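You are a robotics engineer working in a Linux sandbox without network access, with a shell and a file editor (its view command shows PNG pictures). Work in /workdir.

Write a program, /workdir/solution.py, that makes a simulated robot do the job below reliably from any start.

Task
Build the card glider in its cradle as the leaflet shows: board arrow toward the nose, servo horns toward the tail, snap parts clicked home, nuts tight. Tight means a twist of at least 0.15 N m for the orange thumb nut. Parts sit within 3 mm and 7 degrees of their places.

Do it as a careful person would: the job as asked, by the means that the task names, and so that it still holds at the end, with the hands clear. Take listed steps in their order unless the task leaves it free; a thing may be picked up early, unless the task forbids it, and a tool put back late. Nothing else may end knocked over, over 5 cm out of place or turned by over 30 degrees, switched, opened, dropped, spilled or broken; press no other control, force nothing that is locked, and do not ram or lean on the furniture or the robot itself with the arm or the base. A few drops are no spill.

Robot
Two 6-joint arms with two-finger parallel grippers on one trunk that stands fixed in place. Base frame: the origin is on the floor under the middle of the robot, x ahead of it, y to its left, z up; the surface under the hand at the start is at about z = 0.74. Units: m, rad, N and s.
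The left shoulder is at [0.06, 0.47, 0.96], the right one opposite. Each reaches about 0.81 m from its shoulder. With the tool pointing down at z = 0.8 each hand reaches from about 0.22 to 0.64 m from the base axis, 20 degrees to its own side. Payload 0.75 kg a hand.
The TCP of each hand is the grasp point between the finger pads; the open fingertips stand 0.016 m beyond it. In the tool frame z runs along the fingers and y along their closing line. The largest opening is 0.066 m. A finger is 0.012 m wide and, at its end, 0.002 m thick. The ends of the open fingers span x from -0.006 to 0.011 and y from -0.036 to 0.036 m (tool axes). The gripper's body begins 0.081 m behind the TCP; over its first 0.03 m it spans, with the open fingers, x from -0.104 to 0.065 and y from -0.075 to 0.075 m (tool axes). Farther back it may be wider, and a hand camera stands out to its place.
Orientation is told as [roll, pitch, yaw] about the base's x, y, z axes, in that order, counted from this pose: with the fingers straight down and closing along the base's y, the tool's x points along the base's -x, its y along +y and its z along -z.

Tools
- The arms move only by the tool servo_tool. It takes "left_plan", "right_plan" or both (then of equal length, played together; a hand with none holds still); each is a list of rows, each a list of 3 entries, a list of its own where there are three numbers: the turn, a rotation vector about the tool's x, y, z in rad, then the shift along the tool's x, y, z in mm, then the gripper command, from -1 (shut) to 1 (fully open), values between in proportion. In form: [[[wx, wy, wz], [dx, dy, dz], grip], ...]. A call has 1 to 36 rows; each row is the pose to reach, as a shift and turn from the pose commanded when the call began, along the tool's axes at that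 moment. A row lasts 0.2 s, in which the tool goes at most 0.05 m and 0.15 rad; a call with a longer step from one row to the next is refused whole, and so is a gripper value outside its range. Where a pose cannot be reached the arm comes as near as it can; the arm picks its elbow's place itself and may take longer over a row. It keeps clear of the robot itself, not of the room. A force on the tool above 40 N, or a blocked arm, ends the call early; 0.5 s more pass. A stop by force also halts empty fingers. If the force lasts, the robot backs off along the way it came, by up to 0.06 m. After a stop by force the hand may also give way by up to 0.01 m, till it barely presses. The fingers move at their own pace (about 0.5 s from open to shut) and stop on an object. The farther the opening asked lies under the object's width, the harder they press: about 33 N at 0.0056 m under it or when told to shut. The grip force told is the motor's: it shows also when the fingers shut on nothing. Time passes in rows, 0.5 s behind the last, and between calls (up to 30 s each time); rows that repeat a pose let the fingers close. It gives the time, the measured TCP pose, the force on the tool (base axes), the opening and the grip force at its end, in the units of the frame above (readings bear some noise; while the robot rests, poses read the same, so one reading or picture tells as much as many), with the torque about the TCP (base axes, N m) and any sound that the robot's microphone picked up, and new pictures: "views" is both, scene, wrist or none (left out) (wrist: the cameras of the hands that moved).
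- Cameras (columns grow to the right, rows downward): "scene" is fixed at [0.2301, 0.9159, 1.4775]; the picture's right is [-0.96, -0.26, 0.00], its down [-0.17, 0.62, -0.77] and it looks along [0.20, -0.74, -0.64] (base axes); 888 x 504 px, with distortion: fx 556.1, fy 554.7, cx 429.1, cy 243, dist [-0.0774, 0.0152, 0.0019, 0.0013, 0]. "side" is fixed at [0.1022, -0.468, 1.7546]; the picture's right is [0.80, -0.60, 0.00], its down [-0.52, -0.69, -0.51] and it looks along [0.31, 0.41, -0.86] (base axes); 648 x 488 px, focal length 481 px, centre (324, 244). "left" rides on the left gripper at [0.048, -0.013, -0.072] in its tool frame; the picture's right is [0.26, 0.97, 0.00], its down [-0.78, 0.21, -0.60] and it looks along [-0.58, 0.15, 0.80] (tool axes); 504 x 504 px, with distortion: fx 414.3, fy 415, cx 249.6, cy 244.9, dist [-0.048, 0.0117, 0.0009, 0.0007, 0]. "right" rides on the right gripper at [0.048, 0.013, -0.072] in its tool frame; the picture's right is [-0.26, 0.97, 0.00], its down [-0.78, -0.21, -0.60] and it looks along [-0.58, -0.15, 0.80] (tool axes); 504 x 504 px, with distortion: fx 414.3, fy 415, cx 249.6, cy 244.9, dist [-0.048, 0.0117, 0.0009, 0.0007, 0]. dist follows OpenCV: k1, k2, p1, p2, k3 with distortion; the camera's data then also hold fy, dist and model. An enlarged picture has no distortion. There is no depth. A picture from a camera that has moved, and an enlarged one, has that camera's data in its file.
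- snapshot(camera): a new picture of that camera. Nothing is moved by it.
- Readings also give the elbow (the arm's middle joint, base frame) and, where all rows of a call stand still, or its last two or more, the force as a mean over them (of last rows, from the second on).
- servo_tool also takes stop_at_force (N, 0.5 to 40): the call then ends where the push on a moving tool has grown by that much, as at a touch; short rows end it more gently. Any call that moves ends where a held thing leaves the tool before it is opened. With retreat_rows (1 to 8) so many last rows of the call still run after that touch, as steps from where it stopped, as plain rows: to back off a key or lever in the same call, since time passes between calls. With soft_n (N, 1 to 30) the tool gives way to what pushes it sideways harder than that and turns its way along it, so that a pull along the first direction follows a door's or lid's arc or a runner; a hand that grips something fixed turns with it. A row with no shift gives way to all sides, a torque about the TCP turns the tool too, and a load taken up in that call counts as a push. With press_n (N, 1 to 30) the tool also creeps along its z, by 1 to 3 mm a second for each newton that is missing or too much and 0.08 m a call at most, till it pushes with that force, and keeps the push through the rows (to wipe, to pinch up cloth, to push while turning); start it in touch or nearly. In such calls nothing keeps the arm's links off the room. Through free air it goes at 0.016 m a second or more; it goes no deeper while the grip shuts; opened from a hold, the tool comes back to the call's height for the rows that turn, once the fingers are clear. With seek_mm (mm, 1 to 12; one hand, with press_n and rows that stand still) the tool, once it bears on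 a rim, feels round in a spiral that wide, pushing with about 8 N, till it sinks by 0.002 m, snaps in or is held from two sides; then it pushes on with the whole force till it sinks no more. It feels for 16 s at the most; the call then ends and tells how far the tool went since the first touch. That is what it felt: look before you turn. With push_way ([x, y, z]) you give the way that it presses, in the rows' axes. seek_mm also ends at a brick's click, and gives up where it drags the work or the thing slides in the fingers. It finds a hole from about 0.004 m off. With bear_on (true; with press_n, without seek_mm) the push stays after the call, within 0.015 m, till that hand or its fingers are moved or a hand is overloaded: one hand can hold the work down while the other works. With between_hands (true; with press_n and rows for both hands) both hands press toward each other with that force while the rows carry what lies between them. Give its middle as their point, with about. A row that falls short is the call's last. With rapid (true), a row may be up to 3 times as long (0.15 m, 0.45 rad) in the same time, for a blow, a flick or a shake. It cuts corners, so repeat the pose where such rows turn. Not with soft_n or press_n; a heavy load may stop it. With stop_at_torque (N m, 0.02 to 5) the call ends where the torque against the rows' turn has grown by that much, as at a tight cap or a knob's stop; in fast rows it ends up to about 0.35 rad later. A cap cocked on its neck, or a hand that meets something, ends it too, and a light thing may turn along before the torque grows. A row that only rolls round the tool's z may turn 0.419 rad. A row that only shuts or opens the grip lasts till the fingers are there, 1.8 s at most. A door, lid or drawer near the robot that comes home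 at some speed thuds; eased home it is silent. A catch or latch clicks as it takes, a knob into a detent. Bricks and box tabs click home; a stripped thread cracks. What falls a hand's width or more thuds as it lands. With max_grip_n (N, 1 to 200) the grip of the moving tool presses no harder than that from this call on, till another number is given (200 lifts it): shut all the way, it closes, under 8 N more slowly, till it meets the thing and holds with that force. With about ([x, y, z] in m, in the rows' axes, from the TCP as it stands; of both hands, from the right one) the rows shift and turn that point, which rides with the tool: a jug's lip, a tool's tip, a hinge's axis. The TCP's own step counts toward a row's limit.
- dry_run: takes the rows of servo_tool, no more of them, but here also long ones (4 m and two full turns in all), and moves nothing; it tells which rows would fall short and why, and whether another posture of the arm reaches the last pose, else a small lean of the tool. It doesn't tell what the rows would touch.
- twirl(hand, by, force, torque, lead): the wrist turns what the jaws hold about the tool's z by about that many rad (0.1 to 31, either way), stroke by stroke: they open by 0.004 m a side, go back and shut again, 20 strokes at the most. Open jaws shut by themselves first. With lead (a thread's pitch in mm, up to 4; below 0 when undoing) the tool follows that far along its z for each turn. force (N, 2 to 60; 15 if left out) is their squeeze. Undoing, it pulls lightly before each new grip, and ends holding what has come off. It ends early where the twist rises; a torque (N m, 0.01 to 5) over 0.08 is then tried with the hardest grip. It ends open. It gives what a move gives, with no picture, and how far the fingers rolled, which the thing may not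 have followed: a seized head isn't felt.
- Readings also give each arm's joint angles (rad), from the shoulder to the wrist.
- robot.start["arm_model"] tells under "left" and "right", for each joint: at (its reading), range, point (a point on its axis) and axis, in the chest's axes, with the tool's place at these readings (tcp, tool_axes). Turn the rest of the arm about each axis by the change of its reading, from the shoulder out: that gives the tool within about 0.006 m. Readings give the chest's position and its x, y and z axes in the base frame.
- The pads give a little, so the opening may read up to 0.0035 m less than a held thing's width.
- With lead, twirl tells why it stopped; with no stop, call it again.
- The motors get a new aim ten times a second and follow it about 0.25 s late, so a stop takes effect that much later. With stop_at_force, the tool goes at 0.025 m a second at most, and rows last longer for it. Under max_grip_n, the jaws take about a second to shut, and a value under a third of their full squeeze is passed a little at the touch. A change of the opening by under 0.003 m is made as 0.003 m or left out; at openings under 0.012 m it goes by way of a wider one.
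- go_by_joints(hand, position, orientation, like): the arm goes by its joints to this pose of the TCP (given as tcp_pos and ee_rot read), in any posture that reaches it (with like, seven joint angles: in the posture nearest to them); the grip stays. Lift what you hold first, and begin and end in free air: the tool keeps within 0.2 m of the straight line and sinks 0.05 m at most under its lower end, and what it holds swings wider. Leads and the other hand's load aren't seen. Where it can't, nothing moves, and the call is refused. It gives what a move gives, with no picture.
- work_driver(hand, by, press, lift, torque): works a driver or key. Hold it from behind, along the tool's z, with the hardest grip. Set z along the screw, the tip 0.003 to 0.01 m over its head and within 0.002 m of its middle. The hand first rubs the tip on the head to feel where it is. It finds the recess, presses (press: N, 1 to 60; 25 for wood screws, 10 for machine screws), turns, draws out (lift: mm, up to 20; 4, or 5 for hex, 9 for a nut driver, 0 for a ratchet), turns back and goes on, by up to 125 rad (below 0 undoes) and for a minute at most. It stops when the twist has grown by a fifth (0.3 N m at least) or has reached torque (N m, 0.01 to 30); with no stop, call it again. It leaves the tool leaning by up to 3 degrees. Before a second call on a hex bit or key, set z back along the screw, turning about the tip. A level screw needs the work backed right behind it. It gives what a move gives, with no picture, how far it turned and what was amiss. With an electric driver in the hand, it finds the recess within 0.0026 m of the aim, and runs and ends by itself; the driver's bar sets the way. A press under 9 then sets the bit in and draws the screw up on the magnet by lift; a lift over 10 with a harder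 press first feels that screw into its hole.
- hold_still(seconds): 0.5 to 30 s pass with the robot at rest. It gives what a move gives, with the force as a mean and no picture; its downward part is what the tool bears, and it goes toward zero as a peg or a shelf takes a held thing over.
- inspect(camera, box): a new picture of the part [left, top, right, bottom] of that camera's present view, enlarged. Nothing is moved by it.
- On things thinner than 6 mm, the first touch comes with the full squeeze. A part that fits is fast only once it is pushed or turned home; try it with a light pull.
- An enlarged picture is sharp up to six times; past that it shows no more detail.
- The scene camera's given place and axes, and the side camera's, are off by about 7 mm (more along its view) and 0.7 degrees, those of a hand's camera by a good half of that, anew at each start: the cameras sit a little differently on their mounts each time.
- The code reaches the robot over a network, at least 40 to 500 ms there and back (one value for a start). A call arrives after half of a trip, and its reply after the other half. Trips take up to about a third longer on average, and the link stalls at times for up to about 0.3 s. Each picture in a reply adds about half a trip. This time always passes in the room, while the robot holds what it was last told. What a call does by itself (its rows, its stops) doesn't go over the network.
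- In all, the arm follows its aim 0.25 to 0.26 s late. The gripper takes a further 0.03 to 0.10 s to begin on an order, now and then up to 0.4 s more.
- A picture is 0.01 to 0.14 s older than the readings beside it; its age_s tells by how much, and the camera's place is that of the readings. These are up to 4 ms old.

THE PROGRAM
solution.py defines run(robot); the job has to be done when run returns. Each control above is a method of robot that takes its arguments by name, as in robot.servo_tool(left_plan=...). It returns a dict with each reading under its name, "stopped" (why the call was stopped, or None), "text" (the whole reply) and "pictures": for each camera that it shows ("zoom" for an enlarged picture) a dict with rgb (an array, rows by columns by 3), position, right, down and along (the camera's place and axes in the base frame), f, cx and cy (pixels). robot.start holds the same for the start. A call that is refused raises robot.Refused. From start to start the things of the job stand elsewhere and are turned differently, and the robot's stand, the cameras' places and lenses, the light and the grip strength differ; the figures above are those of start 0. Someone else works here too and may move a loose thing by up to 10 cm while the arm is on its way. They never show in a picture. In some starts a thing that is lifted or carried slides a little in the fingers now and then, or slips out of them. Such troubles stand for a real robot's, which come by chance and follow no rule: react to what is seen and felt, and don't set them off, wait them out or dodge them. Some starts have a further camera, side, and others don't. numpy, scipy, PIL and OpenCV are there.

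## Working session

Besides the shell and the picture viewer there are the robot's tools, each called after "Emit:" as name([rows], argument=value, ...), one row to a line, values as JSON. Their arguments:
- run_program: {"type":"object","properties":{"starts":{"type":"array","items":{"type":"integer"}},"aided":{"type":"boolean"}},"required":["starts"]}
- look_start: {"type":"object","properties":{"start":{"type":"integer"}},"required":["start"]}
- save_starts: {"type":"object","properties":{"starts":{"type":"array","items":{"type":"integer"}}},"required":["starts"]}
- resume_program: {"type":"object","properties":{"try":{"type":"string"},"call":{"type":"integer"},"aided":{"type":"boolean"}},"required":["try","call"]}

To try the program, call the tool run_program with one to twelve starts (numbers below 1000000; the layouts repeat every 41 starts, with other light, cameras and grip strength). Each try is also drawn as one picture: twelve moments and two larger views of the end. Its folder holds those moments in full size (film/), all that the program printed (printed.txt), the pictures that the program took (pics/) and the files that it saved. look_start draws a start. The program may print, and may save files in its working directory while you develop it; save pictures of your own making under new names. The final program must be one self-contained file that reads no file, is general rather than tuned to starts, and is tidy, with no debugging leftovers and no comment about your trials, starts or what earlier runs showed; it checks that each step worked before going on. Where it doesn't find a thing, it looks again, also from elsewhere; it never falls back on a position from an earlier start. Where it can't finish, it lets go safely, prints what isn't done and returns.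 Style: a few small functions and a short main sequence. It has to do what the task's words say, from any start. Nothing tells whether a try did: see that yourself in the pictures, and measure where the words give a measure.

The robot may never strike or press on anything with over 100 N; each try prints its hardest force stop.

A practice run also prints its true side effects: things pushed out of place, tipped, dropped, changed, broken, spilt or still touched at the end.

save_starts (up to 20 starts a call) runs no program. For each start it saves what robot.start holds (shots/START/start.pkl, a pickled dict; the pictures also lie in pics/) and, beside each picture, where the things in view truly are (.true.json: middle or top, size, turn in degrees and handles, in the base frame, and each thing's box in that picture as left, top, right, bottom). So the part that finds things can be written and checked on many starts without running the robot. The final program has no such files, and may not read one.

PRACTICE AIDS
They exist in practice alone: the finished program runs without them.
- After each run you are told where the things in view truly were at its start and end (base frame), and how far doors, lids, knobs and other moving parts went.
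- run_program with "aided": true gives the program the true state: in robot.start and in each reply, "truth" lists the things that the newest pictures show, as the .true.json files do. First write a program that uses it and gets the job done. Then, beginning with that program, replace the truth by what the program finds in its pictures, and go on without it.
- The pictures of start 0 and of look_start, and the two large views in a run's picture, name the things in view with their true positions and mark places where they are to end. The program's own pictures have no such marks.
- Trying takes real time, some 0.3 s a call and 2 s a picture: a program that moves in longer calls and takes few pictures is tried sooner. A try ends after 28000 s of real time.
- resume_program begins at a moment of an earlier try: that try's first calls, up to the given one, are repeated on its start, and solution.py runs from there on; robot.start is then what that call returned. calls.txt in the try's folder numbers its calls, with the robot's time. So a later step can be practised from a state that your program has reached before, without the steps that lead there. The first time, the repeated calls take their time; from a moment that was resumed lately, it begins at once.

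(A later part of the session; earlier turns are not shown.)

```bash
cd /workdir && wc -l src/*.py dev/*.py && cat src/01_math.py src/02_shape.py src/03_kit.py
```

```text
    70 src/01_math.py
   166 src/02_shape.py
    99 src/03_kit.py
   189 src/04_see.py
   224 src/05_arm.py
   168 src/06_bench.py
    94 src/07_move.py
   149 src/08_plan.py
   207 src/09_work.py
    30 dev/ba0.py
    50 dev/base.py
    13 dev/build.py
    15 dev/c1.py
    27 dev/c2.py
    28 dev/c3.py
    11 dev/c4.py
    27 dev/c5.py
    17 dev/cam.py
    52 dev/drv.py
    39 dev/env.py
    15 dev/fg.py
    25 dev/fg2.py
    40 dev/fg3.py
     8 dev/g1.py
    25 dev/g2.py
    13 dev/g3.py
   114 dev/geo.py
    28 dev/h1.py
    85 dev/hooks.py
    16 dev/lib.py
    19 dev/lib2.py
    27 dev/m_a.py
    31 dev/m_b.py
    31 dev/m_c.py
    15 dev/m_j.py
    27 dev/m_j2.py
    26 dev/m_j3.py
    22 dev/m_k.py
     8 dev/m_survey.py
    16 dev/mont.py
    10 dev/orth.py
    14 dev/st1.py
  2290 total
"""Builds the card glider: finds the kit with the hand cameras, then fits its parts in the leaflet's order."""
import itertools
from functools import cached_property, lru_cache

import cv2
import numpy as np
from numpy.linalg import inv, norm
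from scipy.spatial import ConvexHull
from scipy.spatial.transform import Rotation

# ---------------------------------------------------------------- poses (mm, rad)

DEG = np.pi / 180
TABLE_Z = 740.0


class Trouble(Exception):
    """A step did not work out."""


def turn(vector):
    return cv2.Rodrigues(np.array(vector, float))[0]


def pose(place=(0, 0, 0), axes=np.eye(3)):
    matrix = np.eye(4)
    matrix[:3, :3], matrix[:3, 3] = axes, place
    return matrix


def shift(x=0.0, y=0.0, z=0.0):
    return pose((x, y, z))


def spin(x=0.0, y=0.0, z=0.0):
    return pose(axes=turn((x, y, z)))


def nudge(six):
    """The pose for a shift (first three numbers) and a rotation vector (last three)."""
    return pose(six[:3], turn(six[3:]))


def gap(start, end):
    """The six numbers with which start @ nudge(...) gives end."""
    step = inv(start) @ end
    return np.r_[step[:3, 3], Rotation.from_matrix(step[:3, :3]).as_rotvec()]


def carry(matrix, points):
    return np.asarray(points, float) @ matrix[:3, :3].T + matrix[:3, 3]


def apart(start, end, point):
    """How a point that rides along shifts from one pose to another, and the turn, in the room's axes."""
    return np.r_[carry(end, point) - carry(start, point), Rotation.from_matrix(end[:3, :3] @ start[:3, :3].T).as_rotvec()]


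def unit(vectors):
    return vectors / np.maximum(norm(vectors, axis=-1, keepdims=True), 1e-9)


def doubt(mm, degrees, frame=np.eye(4)):
    """Covariance of a nudge whose spread is given along and about the axes of `frame`."""
    root = np.kron(np.eye(2), frame[:3, :3])
    root[:3, 3:] = np.cross(frame[:3, 3], frame[:3, :3].T).T
    root = root * np.r_[np.ones(3) * mm, np.ones(3) * np.array(degrees) * DEG]
    return root @ root.T


# ---------------------------------------------------------------- shapes made of coloured convex solids

# Each colour as seen against the table: log brightness, log red/green, log blue/green, then their spreads.
TINTS = {
    'table': (-0.1, 0.0, 0.0, 0.4, 0.05, 0.035),
    'white': (0.45, 0.28, 0.16, 0.35, 0.06, 0.045),
    'paper': (0.4, 0.3, 0.11, 0.45, 0.06, 0.06),
    'wood': (0.2, 0.44, -0.15, 0.35, 0.06, 0.07),
    'card': (0.15, 0.46, -0.09, 0.25, 0.07, 0.05),
    'orange': (-0.05, 0.86, -0.46, 0.4, 0.16, 0.25),
    'red': (-0.3, 1.25, 0.1, 0.55, 0.3, 0.12),
    'blue': (-0.45, -0.25, 0.7, 0.4, 0.27, 0.17),
    'black': (-1.15, 0.27, 0.1, 0.4, 0.11, 0.11),
    'pcb': (0.15, 0.01, -0.06, 0.25, 0.07, 0.05),
    'grey': (-0.4, 0.16, 0.06, 0.38, 0.06, 0.05),
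    'glass': (-0.05, 0.18, 0.13, 0.3, 0.06, 0.04),
    'hole': (-0.5, 0.3, 0.0, 0.7, 0.45, 0.35),
    'silver': (0.0, 0.26, 0.14, 0.6, 0.06, 0.05)}
TINT, TINT_SPREAD = np.hsplit(np.array(list(TINTS.values())), 2)
LOG_RGB = TINT @ np.array([[3, 3, 3], [2, -1, -1], [-1, -1, 2]]) / 3


def box(x, y, z):
    return np.array(list(itertools.product(x, y, z)), float)


def both(half, middle=0.0):
    return middle - half, middle + half


def slab(outline, z):
    return np.array([(x, y, level) for x, y in outline for level in z], float)


def round_solid(x, y, *rings, sides=12):
    """A solid of revolution about an upright axis, from (radius, height) rings."""
    angles = np.arange(sides) * 2 * np.pi / sides
    return np.array([(x + r * np.cos(a), y + r * np.sin(a), z) for r, z in rings for a in angles])


def spot(x, y, radius, z):
    return round_solid(x, y, (radius, z - 0.01), (radius, z + 0.01))


def peg(x, y, radius, foot, top):
    return round_solid(x, y, (radius, foot), (radius, top - radius), (radius / 2, top))


def bevelled(x, y, z, foot, top):
    """A box with its lower and upper edges cut back."""
    ends = [box((x[0] + cut, x[1] - cut), (y[0] + cut, y[1] - cut), (level,)) for cut, level in zip((foot, top), z)]
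    return np.vstack([box(x, y, (z[0] + foot, z[1] - top)), *ends])


def walls(x, y, inner_x, inner_y, z):
    return [box((x[0], inner_x[0]), y, z), box((inner_x[1], x[1]), y, z),
            box(inner_x, (y[0], inner_y[0]), z), box(inner_x, (inner_y[1], y[1]), z)]


def mirrored(*solids):
    return [solid * (1, side, 1) for solid in solids for side in (1, -1)]


class Shape:
    """Coloured convex solids, with the planes that bound them and the edges between these."""

    def __init__(self, **solids_by_colour):
        self.by_colour = solids_by_colour
        self.solids = [solid for group in solids_by_colour.values() for solid in group]
        colours = [list(TINTS).index(name) for name, group in solids_by_colour.items() for _ in group]
        self.corners = np.vstack(self.solids)
        planes, edges, first, offset = [], [], [], 0
        for solid in self.solids:
            hull = ConvexHull(solid)
            face = np.argmax(hull.equations[:, :3] @ hull.equations[:, :3].T > 0.99999, axis=1)
            kept, face = np.unique(face, return_inverse=True)
            first.append(len(planes))
            for i, j in zip(*np.nonzero(face[hull.neighbors] > face[:, None])):
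                ends = np.delete(hull.simplices[i], j) + offset
                edges.append([*ends, face[i] + first[-1], face[hull.neighbors[i, j]] + first[-1]])
            planes += list(hull.equations[kept])
            offset += len(solid)
        self.planes, self.edges = np.array(planes), np.array(edges)
        self.first, self.last = np.array(first), np.array(first[1:] + [len(planes)])
        self.colours = np.repeat(colours, self.last - self.first)
        self.centres = np.array([solid.mean(0) for solid in self.solids])
        self.radii = np.array([norm(solid - solid.mean(0), axis=1).max() for solid in self.solids])
        self.middle = (self.corners.min(0) + self.corners.max(0)) / 2
        self.half = self.corners.max(0) - self.middle
        self.radius = norm(self.corners - self.middle, axis=1).max()

    def hit(self, eye, rays):
        """For unit rays from eye: the distance to the shape (inf for a miss) and the plane met."""
        distance, plane = np.full(len(rays), np.inf), np.zeros(len(rays), int)
        height, toward = self.planes[:, :3] @ eye + self.planes[:, 3], self.centres - eye
        aimed = (toward @ rays.T) ** 2 > ((toward ** 2).sum(1) - self.radii ** 2)[:, None]
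        for solid in np.flatnonzero(aimed.any(1)):
            start, end, near = self.first[solid], self.last[solid], np.flatnonzero(aimed[solid])
            slope = self.planes[start:end, :3] @ rays[near].T + 1e-12
            reach = -height[start:end, None] / slope
            entry = np.where(slope < 0, reach, -np.inf)
            inside, leave = entry.max(0), np.where(slope > 0, reach, np.inf).min(0)
            met = (inside < leave) & (inside > 0) & (inside < distance[near])
            distance[near[met]], plane[near[met]] = inside[met], start + entry[:, met].argmax(0)
        return distance, plane

    def clearance(self, points):
        """About how far each point lies outside the shape."""
        result = (abs(points - self.middle) - self.half).max(1)
        near = np.flatnonzero(result < 40)
        if len(near):
            heights = self.planes[:, :3] @ points[near].T + self.planes[:, 3:]
            nearest = np.min([heights[start:end].max(0) for start, end in zip(self.first, self.last)], axis=0)
            result[near] = np.maximum(result[near], nearest)
        return result

    def skin(self, spacing):
        """Points about evenly spread over the surfaces of the solids."""
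        points = []
        for triangle in np.vstack([solid[ConvexHull(solid).simplices] for solid in self.solids]):
            n = int(np.ptp(triangle, axis=0).max() / spacing) + 1
            points.append(np.array([(i, j, n - i - j) for i in range(n + 1) for j in range(n + 1 - i)]) @ triangle / n)
        points = np.vstack([self.corners, *points])
        return points[np.unique(np.floor(points / spacing), axis=0, return_index=True)[1]]

    @cached_property
    def points(self):
        return np.vstack([self.corners, self.skin(8)])

    @cached_property
    def outline(self):
        return self.skin(20)

    def edge_samples(self, eye, spacing):
        """Edge numbers and fractions along them, for the creases and outlines that face the eye."""
        facing = self.planes[:, :3] @ eye + self.planes[:, 3] > 0
        a, b = self.edges[:, 2], self.edges[:, 3]
        sharp = (self.planes[a, :3] * self.planes[b, :3]).sum(1) < 0.75
        length = norm(self.corners[self.edges[:, 0]] - self.corners[self.edges[:, 1]], axis=1)
        shown = (facing[a] != facing[b]) | (sharp & facing[a])
        counts = np.where(shown & (length > 0.5), np.ceil(length / spacing), 0).astype(int)
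        edge = np.repeat(np.arange(len(counts)), counts)
        return edge, (np.arange(len(edge)) - np.repeat(np.cumsum(counts) - counts, counts) + 0.5) / counts[edge]


def trace(things, eye, rays):
    """Distance, colour number and surface normal of what each ray meets among (shape, pose) pairs."""
    distance, colour = np.full(len(rays), 1e5), np.zeros(len(rays), int)
    normal = np.tile((0.0, 0.0, 1.0), (len(rays), 1))
    for shape, where in things:
        reach, plane = shape.hit(carry(inv(where), eye), rays @ where[:3, :3])
        met = reach < distance
        distance[met], colour[met] = reach[met], shape.colours[plane[met]]
        normal[met] = shape.planes[plane[met], :3] @ where[:3, :3].T
    return distance, colour, normal


def clearance(things, points):
    """About how far each point lies from the nearest of these things, up to 100 mm."""
    result, middle, radius = np.full(len(points), 100.0), (points.min(0) + points.max(0)) / 2, norm(np.ptp(points, axis=0))
    for shape, where in things:
        if norm(carry(where, shape.middle) - middle) < shape.radius + radius / 2 + 60:
            result = np.minimum(result, shape.clearance((points - where[:3, 3]) @ where[:3, :3]))
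    return result


# ---------------------------------------------------------------- the kit (x to the nose, z up, origin underneath)


def card_panel(root, tip):
    """A swept card and its black leading edge, from (trailing x, leading x, y) at root and tip."""
    (back_a, front_a, a), (back_b, front_b, b) = root, tip
    border = [(front_a - 9, a), (front_b - 9, b)]
    return slab([(back_a, a), (back_b, b), *border], (0, 3)), slab([(front_a, a), (front_b, b), *border], (0, 3))


def wing(side):
    card, edge = (solid * (1, side, 1) for solid in card_panel((-51, 43, 14), (-41, 1, 124)))
    return Shape(white=[box(both(30), both(14), (0, 10))], hole=[spot(x, 0, 3.7, 10) for x in (15, -18)],
                 card=[card], black=[edge])


def nose_section(x, half, foot, top, cut):
    return np.vstack([box((x,), both(half), (foot + 2, top - cut)), box((x,), both(half - cut), (top,)),
                      box((x,), both(half - 2), (foot,))])


def hatch_rim(ends):
    """One side of the clear lid, cut back so that the lip shows through it."""
    return np.vstack([slab(ends, (5, 7)), slab(ends - 3.4 * np.sign(ends), (5,))])


TAIL_CARD, TAIL_EDGE = card_panel((-32, 24, 11), (-32, -6, 75))
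SHAPES = {
    'board': Shape(
        pcb=[box(both(20), both(29), (0, 1.6))], hole=[spot(0, y, 3.2, 1.6) for y in (23, -23)],
        black=[box(x, both(24), (1.6, 10.5)) for x in ((15, 20), (-20, -15))] + [box((-12, -1), (5, 16), (1.6, 3))],
        white=[box((-11, 1), (-8, -2), (1.6, 1.62)), slab([(1, -13), (1, 3), (13, -5)], (1.6, 1.62))]),
    'receiver': Shape(red=[bevelled(both(10), both(17), (0, 20), 1.5, 0.8)]),
    'battery': Shape(blue=[bevelled(both(15), both(30), (0, 22), 1.5, 1.5)]),
    'boom': Shape(white=[
        *[box(x, both(14), (0, 22)) for x in ((-84.5, -24.9), (3.9, 19.1), (47.9, 62.2), (76.8, 84.5))],
        *mirrored(box((-24.9, 47.9), (6.9, 14), (0, 22)), box((62.2, 76.8), (7.3, 14), (0, 22))),
        box((-24.9, 47.9), both(14), (0, 3)), *[peg(x, 0, 3, 22, 44) for x in (-72.5, -46.5)]]),
    'servo': Shape(
        grey=[bevelled(both(14), both(6.5), (0, 27), 1, 0), box(both(19), both(6.5), (19, 21)),
              round_solid(-7.5, 0, (6.2, 27), (6.2, 31))],
        white=[round_solid(-7.5, 0, (3.6, 31), (3.6, 35)), box((-21, -7.5), both(2.5), (33, 34.5))],
        silver=[box(both(10), both(6.51), (5.5, 15.5))]),
    'tailplane': Shape(white=[box(both(22), both(11), (0, 10))], hole=[spot(x, 0, 3.5, 10) for x in (13, -13)],
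                       card=mirrored(TAIL_CARD), black=mirrored(TAIL_EDGE)),
    'fin': Shape(orange=[box(both(22), both(9), (0, 14))], hole=[spot(x, 0, 3.8, 0) for x in (13, -13)],
                 card=[np.vstack([box((-22, 22), both(1.5), (14,)), box((-26, -6), both(1.5), (72,))])]),
    'left wing': wing(1),
    'right wing': wing(-1),
    'nut': Shape(orange=[round_solid(0, 0, (12, 6), (12, 18), sides=20), round_solid(0, 0, (7, 0), (7, 6))],
                 hole=[spot(0, 0, 3.3, 18)]),
    'hatch': Shape(
        glass=[*mirrored(hatch_rim([(85, 42), (-85, 42)])), *[hatch_rim([(x, 42), (x, -42)]) for x in (85, -85)],
               box(both(78.6), both(35.6), (0, 0.05))],
        grey=[*mirrored(box(both(70), (35.6, 38.6), (0, 5))),
              *[box(both(1.5, x), both(30), (0, 5)) for x in (80.1, -80.1)]],
        black=[bevelled(both(22), both(6), (7, 23), 0, 0.8)]),
    'nose': Shape(orange=[np.vstack([nose_section(-29.5, 28, 0, 24, 4), nose_section(-4.5, 28, 0, 24, 4),
                                     nose_section(15.5, 19, 0.2, 19, 4), nose_section(29.5, 7, 2, 12, 3.5)])])}
CRADLE = Shape(
    white=[*walls(both(85), both(42), both(82), both(39), (22, 53)), box(both(85), both(42), (22, 24.5)),
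           *walls(both(18.4, 48), both(33.4), both(15.6, 48), both(30.6), (24.5, 31)),
           *walls(both(13.4, -54), both(20.4), both(10.6, -54), both(17.6), (24.5, 31)),
           *[box(both(14.5, x), both(14), (22, 29)) for x in (99.5, -99.5)],
           *[box(both(7, x), both(7), (29, 43.3)) for x in (101, -101)],
           *mirrored(box((-20, 12), (19.1, 26.9), (24.5, 33)), peg(-4, 23, 2.35, 33, 40.3),
                     box((-12, 48), (42, 72), (32.6, 43)), peg(0, 58, 3, 43, 57.3),
                     *walls((-64, -26), (42, 68), both(14.35, -45), both(6.85, 57), (29.5, 51.2)),
                     box((-64, -26), (42, 68), (29.5, 32)))],
    silver=mirrored(round_solid(33, 58, (3, 43), (3, 63.8), (2, 65.3))),
    black=[solid * (end, 1, 1) for end in (1, -1)
           for solid in mirrored(box((85.3, 93), (31, 42), (8, 26.5)), box((68, 84), (42, 51), (8, 26.5)))],
    wood=[box((-262, 118), both(54), (0, 8)), box((-5, 35), both(150), (0, 8)), box((-83, 105), both(27), (8, 22)),
          box((-246, -207), both(12), (8, 29)), *mirrored(box((-5, 35), (132.3, 148), (8, 42.8)))])
LEAFLET = Shape(paper=[np.vstack([box((0, 3), both(210), (4,)), box((152, 155), both(210), (268,))]),
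                       box((0, 190), both(210), (0, 4))])
PLATFORM = Shape(black=[box((-200, 176), both(590), (780, 838)),
                        *mirrored(round_solid(60, 470, (85, 838), (85, 1000)))])
HAND_BODY = Shape(black=[box((-25, 32), both(76), (-112, -81)), box((-106, -20), both(32), (-160, -98)),
                         box((38, 68), both(26), (-92, -60)), box(both(45), both(45), (-245, -112))])
FINGER_SECTIONS = [(-1.4, 8.6, 0, 1.8, 16), (-14.7, 16.3, 3.7, 18.4, -22.1), (-22.3, 22.5, 5.8, 24.6, -44),
                   (-25, 27, 6, 24, -52), (-19, 19, 7, 24, -81)]
TIP = shift(3.6, 0, 16)
WIDEST = 66.0


def finger(opening, sections=FINGER_SECTIONS):
    rings = [box((x0, x1), (opening / 2 + inner, opening / 2 + outer), (z,)) for x0, x1, inner, outer, z in sections]
    return list(map(np.vstack, zip(rings, rings[1:])))


@lru_cache(None)
def hand_points(opening):
    """Points on the hand, and the room that each should keep."""
    end, rest = Shape(black=finger(opening)[:1]), Shape(black=finger(opening)[1:])
    points = np.vstack([*mirrored(end.corners, end.skin(3.5), rest.skin(9)), HAND_BODY.corners, HAND_BODY.skin(20)])
    return points, 0.8 + 0.07 * (TIP[2, 3] - points[:, 2])
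```

```bash
cd /workdir && cat src/04_see.py
```

```text
# ---------------------------------------------------------------- fitting shapes to pictures


def pixel_grid(low, high, step):
    return np.stack(np.meshgrid(*(np.arange(a, b + 1, step) for a, b in zip(low, high))), -1)


class Picture:
    """A hand camera's picture; `where` is the camera's pose and `hand` are the fingers before it."""

    def __init__(self, data, arm):
        self.smooth = cv2.GaussianBlur(np.asarray(data['rgb'], np.float32), (0, 0), 0.7)
        self.size = np.array(self.smooth.shape[1::-1])
        self.focal = np.array([data['f'], data.get('fy', data['f'])])
        self.centre = np.array([data['cx'], data['cy']])
        self.dist = np.array(data.get('dist', np.zeros(5)), float)
        self.arm, self.joints, self.fingers = arm, arm.joints, Shape(black=mirrored(*finger(arm.opening)))
        self.locate()

    def locate(self):
        self.tool, self.where = self.arm.tool_at(self.joints), self.arm.camera_at(self.joints)
        self.eye, self.hand = self.where[:3, 3], [(self.fingers, self.tool)]

    def bend(self, flat):
        k1, k2, p1, p2, _ = self.dist
        square = np.minimum(flat ** 2 @ (1, 1), 2.5)[..., None]
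        return flat * (1 + k1 * square + k2 * square ** 2 + 2 * (flat @ (p2, p1))[..., None]) + square * (p2, p1)

    def pixels(self, points):
        local = carry(inv(self.where), points)
        return self.bend(local[..., :2] / np.maximum(local[..., 2:], 1)) * self.focal + self.centre

    def rays(self, pixels):
        flat = seen = (np.asarray(pixels, float) - self.centre) / self.focal
        for _ in range(3):
            flat = flat + seen - self.bend(flat)
        return unit(np.insert(flat, 2, 1, axis=-1)) @ self.where[:3, :3].T

    def on_level(self, pixels, z):
        rays = self.rays(pixels)
        return self.eye + rays * (z - self.eye[2]) / np.minimum(rays[..., 2:], -0.01)

    def shows(self, pixels):
        return ((pixels > 3) & (pixels < self.size - 4)).all(-1)

    def enlarged(self, coarse_mask):
        return cv2.resize(coarse_mask.astype(np.uint8), tuple(self.size), interpolation=cv2.INTER_NEAREST) > 0

    def covered(self, things, margin):
        """The pixels that these things take up, and those within `margin` pixels of them."""
        grid = pixel_grid((2, 2), self.size - 1, 4)
        met = trace(things, self.eye, self.rays(grid.reshape(-1, 2)))[1].reshape(grid.shape[:2]) > 0
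        return self.enlarged(cv2.dilate(met.astype(np.uint8), np.ones((margin // 2 + 1,) * 2)))

    @cached_property
    def clear(self):
        return np.pad(~self.covered(self.hand, 4)[1:-1, 1:-1], 1)

    @cached_property
    def likeness(self):
        """For each colour, how surely each pixel has it rather than the table's or a better fitting one."""
        red, green, blue = np.moveaxis(np.log(self.smooth + 6), 2, 0)
        light, warm, cool = (red + green + blue) / 3, red - green, blue - green
        tint = np.dstack([light, warm, cool])
        table = (warm + cool < -0.25) & (warm < -0.08) & (cool < 0.03) & (light > 3.7)
        if table.mean() > 0.2 or self.arm.table_tint is None:
            self.arm.table_tint = np.median(tint[table], axis=0)
        tint -= self.arm.table_tint
        density = np.array([np.exp(-0.5 * (tint - middle) ** 2 @ spread ** -2) / spread.prod()
                            for middle, spread in zip(np.float32(TINT), np.float32(TINT_SPREAD))])
        rival = np.array([density[1:].max(0) / 4] + [density[0] + density.max(0) / 8] * (len(TINT) - 1))
        return density / (density + rival + 0.5)


def match(picture, shape, where, reach, clear):
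    """Slides the shape over the `clear` pixels by up to `reach` mm: how well its colours agree at best, and where."""
    middle = carry(where, shape.middle)
    scale = picture.focal[0] / norm(middle - picture.eye)
    step = max(1, int(scale * shape.radius / 18))
    most = min(int(reach * scale / step), 20) * step
    outline = np.clip(picture.pixels(carry(where, shape.corners)), -150, picture.size + 150).astype(int)
    low, high = outline.min(0) - 3 * step, outline.max(0) + 3 * step
    grid, field = pixel_grid(low, high, step), pixel_grid(low - most, high + most, step).astype(np.float32)
    colour = trace([(shape, where)], picture.eye, picture.rays(grid.reshape(-1, 2)))[1].reshape(grid.shape[:2])
    near = (cv2.dilate((colour > 0).astype(np.uint8), np.ones((5, 5))) > 0) & (colour != list(TINTS).index('hole'))
    if not near.any():
        return 0.0, where
    seen = cv2.remap(clear.view(np.uint8), field, None, cv2.INTER_NEAREST).astype(np.float32)
    agreement, weights, shown = 0, 0, 0
    for tint in np.unique(colour[near]):
        members = (near & (colour == tint)).astype(np.float32)
        agreed = cv2.remap(picture.likeness[tint], field, None, cv2.INTER_NEAREST) * seen
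        agreed, counted = (cv2.matchTemplate(values, members, cv2.TM_CCORR) for values in (agreed, seen))
        weight = np.sqrt(members.sum())
        agreement, weights, shown = agreement + weight * np.log((agreed + 0.3) / (counted + 1)), weights + weight, shown + counted
    score = np.exp(agreement / weights) * np.minimum(shown / near.sum() / 0.6, 1)
    lag = np.array(np.unravel_index(score.argmax(), score.shape))[::-1] * step - most
    return float(score.max()), pose(picture.on_level(picture.pixels(middle) + lag, middle[2]) - middle) @ where


class Edges:
    """The visible edge points of a shape in a picture, and the edges that the picture has across each of them."""

    def __init__(self, picture, shape, where, others, span):
        self.picture, self.span, eye = picture, span, picture.eye
        scale = norm(carry(where, shape.middle) - eye) / picture.focal[0]
        edge, fraction = shape.edge_samples(carry(inv(where), eye), min(5 * scale, shape.radius / 12))
        start, end = shape.corners[shape.edges[edge, 0]], shape.corners[shape.edges[edge, 1]]
        local = start + fraction[:, None] * (end - start)
        inside = picture.shows(picture.pixels(carry(where, local)))
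        local, along = local[inside], (end - start)[inside] @ where[:3, :3].T
        points = carry(where, local)
        across = unit(np.cross(points - eye, along))
        (far_a, colour_a, normal_a), (far_b, colour_b, normal_b) = (
            trace([(shape, where), *others], eye, unit(points + side * across - eye)) for side in (0.04, -0.04))
        differ = (colour_a != colour_b) | (abs(far_a - far_b) > 2) | ((normal_a * normal_b).sum(1) < 0.9)
        keep = differ & (np.minimum(far_a, far_b) > norm(points - eye, axis=1) - 0.6)
        self.local, self.at = local[keep], picture.pixels(points[keep])
        self.across = unit(picture.pixels(points[keep] + 0.1 * across[keep]) - self.at)
        self.contrast = LOG_RGB[colour_a[keep]] - LOG_RGB[colour_b[keep]]
        self.slopes = np.stack([self.offsets(where @ nudge(step)) for step in np.eye(6) * 1e-4], 1) * 1e4

    def offsets(self, where):
        return ((self.picture.pixels(carry(where, self.local)) - self.at) * self.across).sum(1)

    def response(self):
        line = self.at[:, None] + np.arange(-self.span - 1, self.span + 2)[None, :, None] * self.across[:, None]
        along = self.across[:, None, ::-1] * (1, -1)
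        profile = sum(cv2.remap(self.picture.smooth, (line + side * along).astype(np.float32), None,
                                cv2.INTER_LINEAR, borderMode=cv2.BORDER_REPLICATE) for side in (-1.5, 0, 1.5)) / 3
        change = profile[:, 2:] - profile[:, :-2]
        level = np.sqrt(profile[:, self.span + 1].mean(-1, keepdims=True) + 30)
        expected = (change * unit(self.contrast)[:, None]).sum(-1)
        distinct = norm(self.contrast, axis=1, keepdims=True) > 1.0
        return np.where(distinct, np.maximum(expected, 0), norm(change, axis=-1)) / level

    def peaks(self):
        """Offsets and weights (0 to 1) of the strongest edges across each point."""
        response = self.response()
        left, middle, right = response[:, :-2], response[:, 1:-1], response[:, 2:]
        weight = np.where((middle > left) & (middle >= right), middle ** 2 / (middle ** 2 + 1.0), 0)
        fine = 0.5 * (left - right) / np.minimum(left - 2 * middle + right, -1e-6)
        offset = np.arange(1 - self.span, self.span, dtype=np.float32) + np.clip(fine, -0.5, 0.5)
        best = np.argsort(-weight, axis=1)[:, :6]
        return (np.take_along_axis(np.float32(values), best, 1) for values in (offset, weight))


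def best_nudge(edges, middle, spread):
    """The nudge that lays most edge points on found edges, with its score and information matrix."""
    (offset, weight), slopes, span, stiffness = edges.peaks(), edges.slopes, edges.span, inv(spread)
    guesses = np.zeros((1, 6))
    if span > 6:
        drawn = np.random.default_rng(0).normal(size=(1500, 6)) @ np.linalg.cholesky(spread).T + middle
        lags = np.arange(-span, span + 1)
        table = (weight[..., None] * np.exp(-0.5 * ((offset[..., None] - lags) / (span / 7)) ** 2)).max(1)
        index = np.clip(np.rint(drawn @ slopes.T).astype(int) + span, 0, 2 * span)
        guesses = np.vstack([guesses, drawn[np.argsort(-table[np.arange(len(table)), index].sum(1))[:24]]])
    for width in np.geomspace(max(span / 6, 1.0), 0.7, 7):
        pull = weight * np.exp(np.float32(-0.5 / width ** 2) * (offset - np.float32(guesses @ slopes.T)[..., None]) ** 2)
        aim, pull = offset[np.arange(len(offset)), pull.argmax(2)], pull.max(2)
        weighted = slopes.T * pull[:, None] / (1.5 * width) ** 2
        information = weighted @ slopes
        guesses = np.linalg.solve(information + stiffness,
                                  weighted @ aim[..., None] + (stiffness @ middle)[:, None])[..., 0]
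    away = guesses - middle
    best = np.argmax(pull.sum(1) - ((away @ stiffness) * away).sum(1))
    return guesses[best], pull[best].mean(), information[best]


class Fit:
    """The pose of a shape, near a guess, that agrees best with the edges in a picture."""

    def __init__(self, picture, shape, guess, spread, others, spans=(14, 7, 4)):
        self.where = guess
        for span in spans:
            edges = Edges(picture, shape, self.where, others, span)
            self.count = len(edges.at)
            if self.count < 15:
                self.score = 0.0
                return
            step, self.score, information = best_nudge(edges, gap(self.where, guess), spread)
            self.where = self.where @ nudge(step)
        self.spread = inv(information + inv(doubt(50, 30)))


def best_fit(fits):
    return max(fits, key=lambda fit: fit.score)
```

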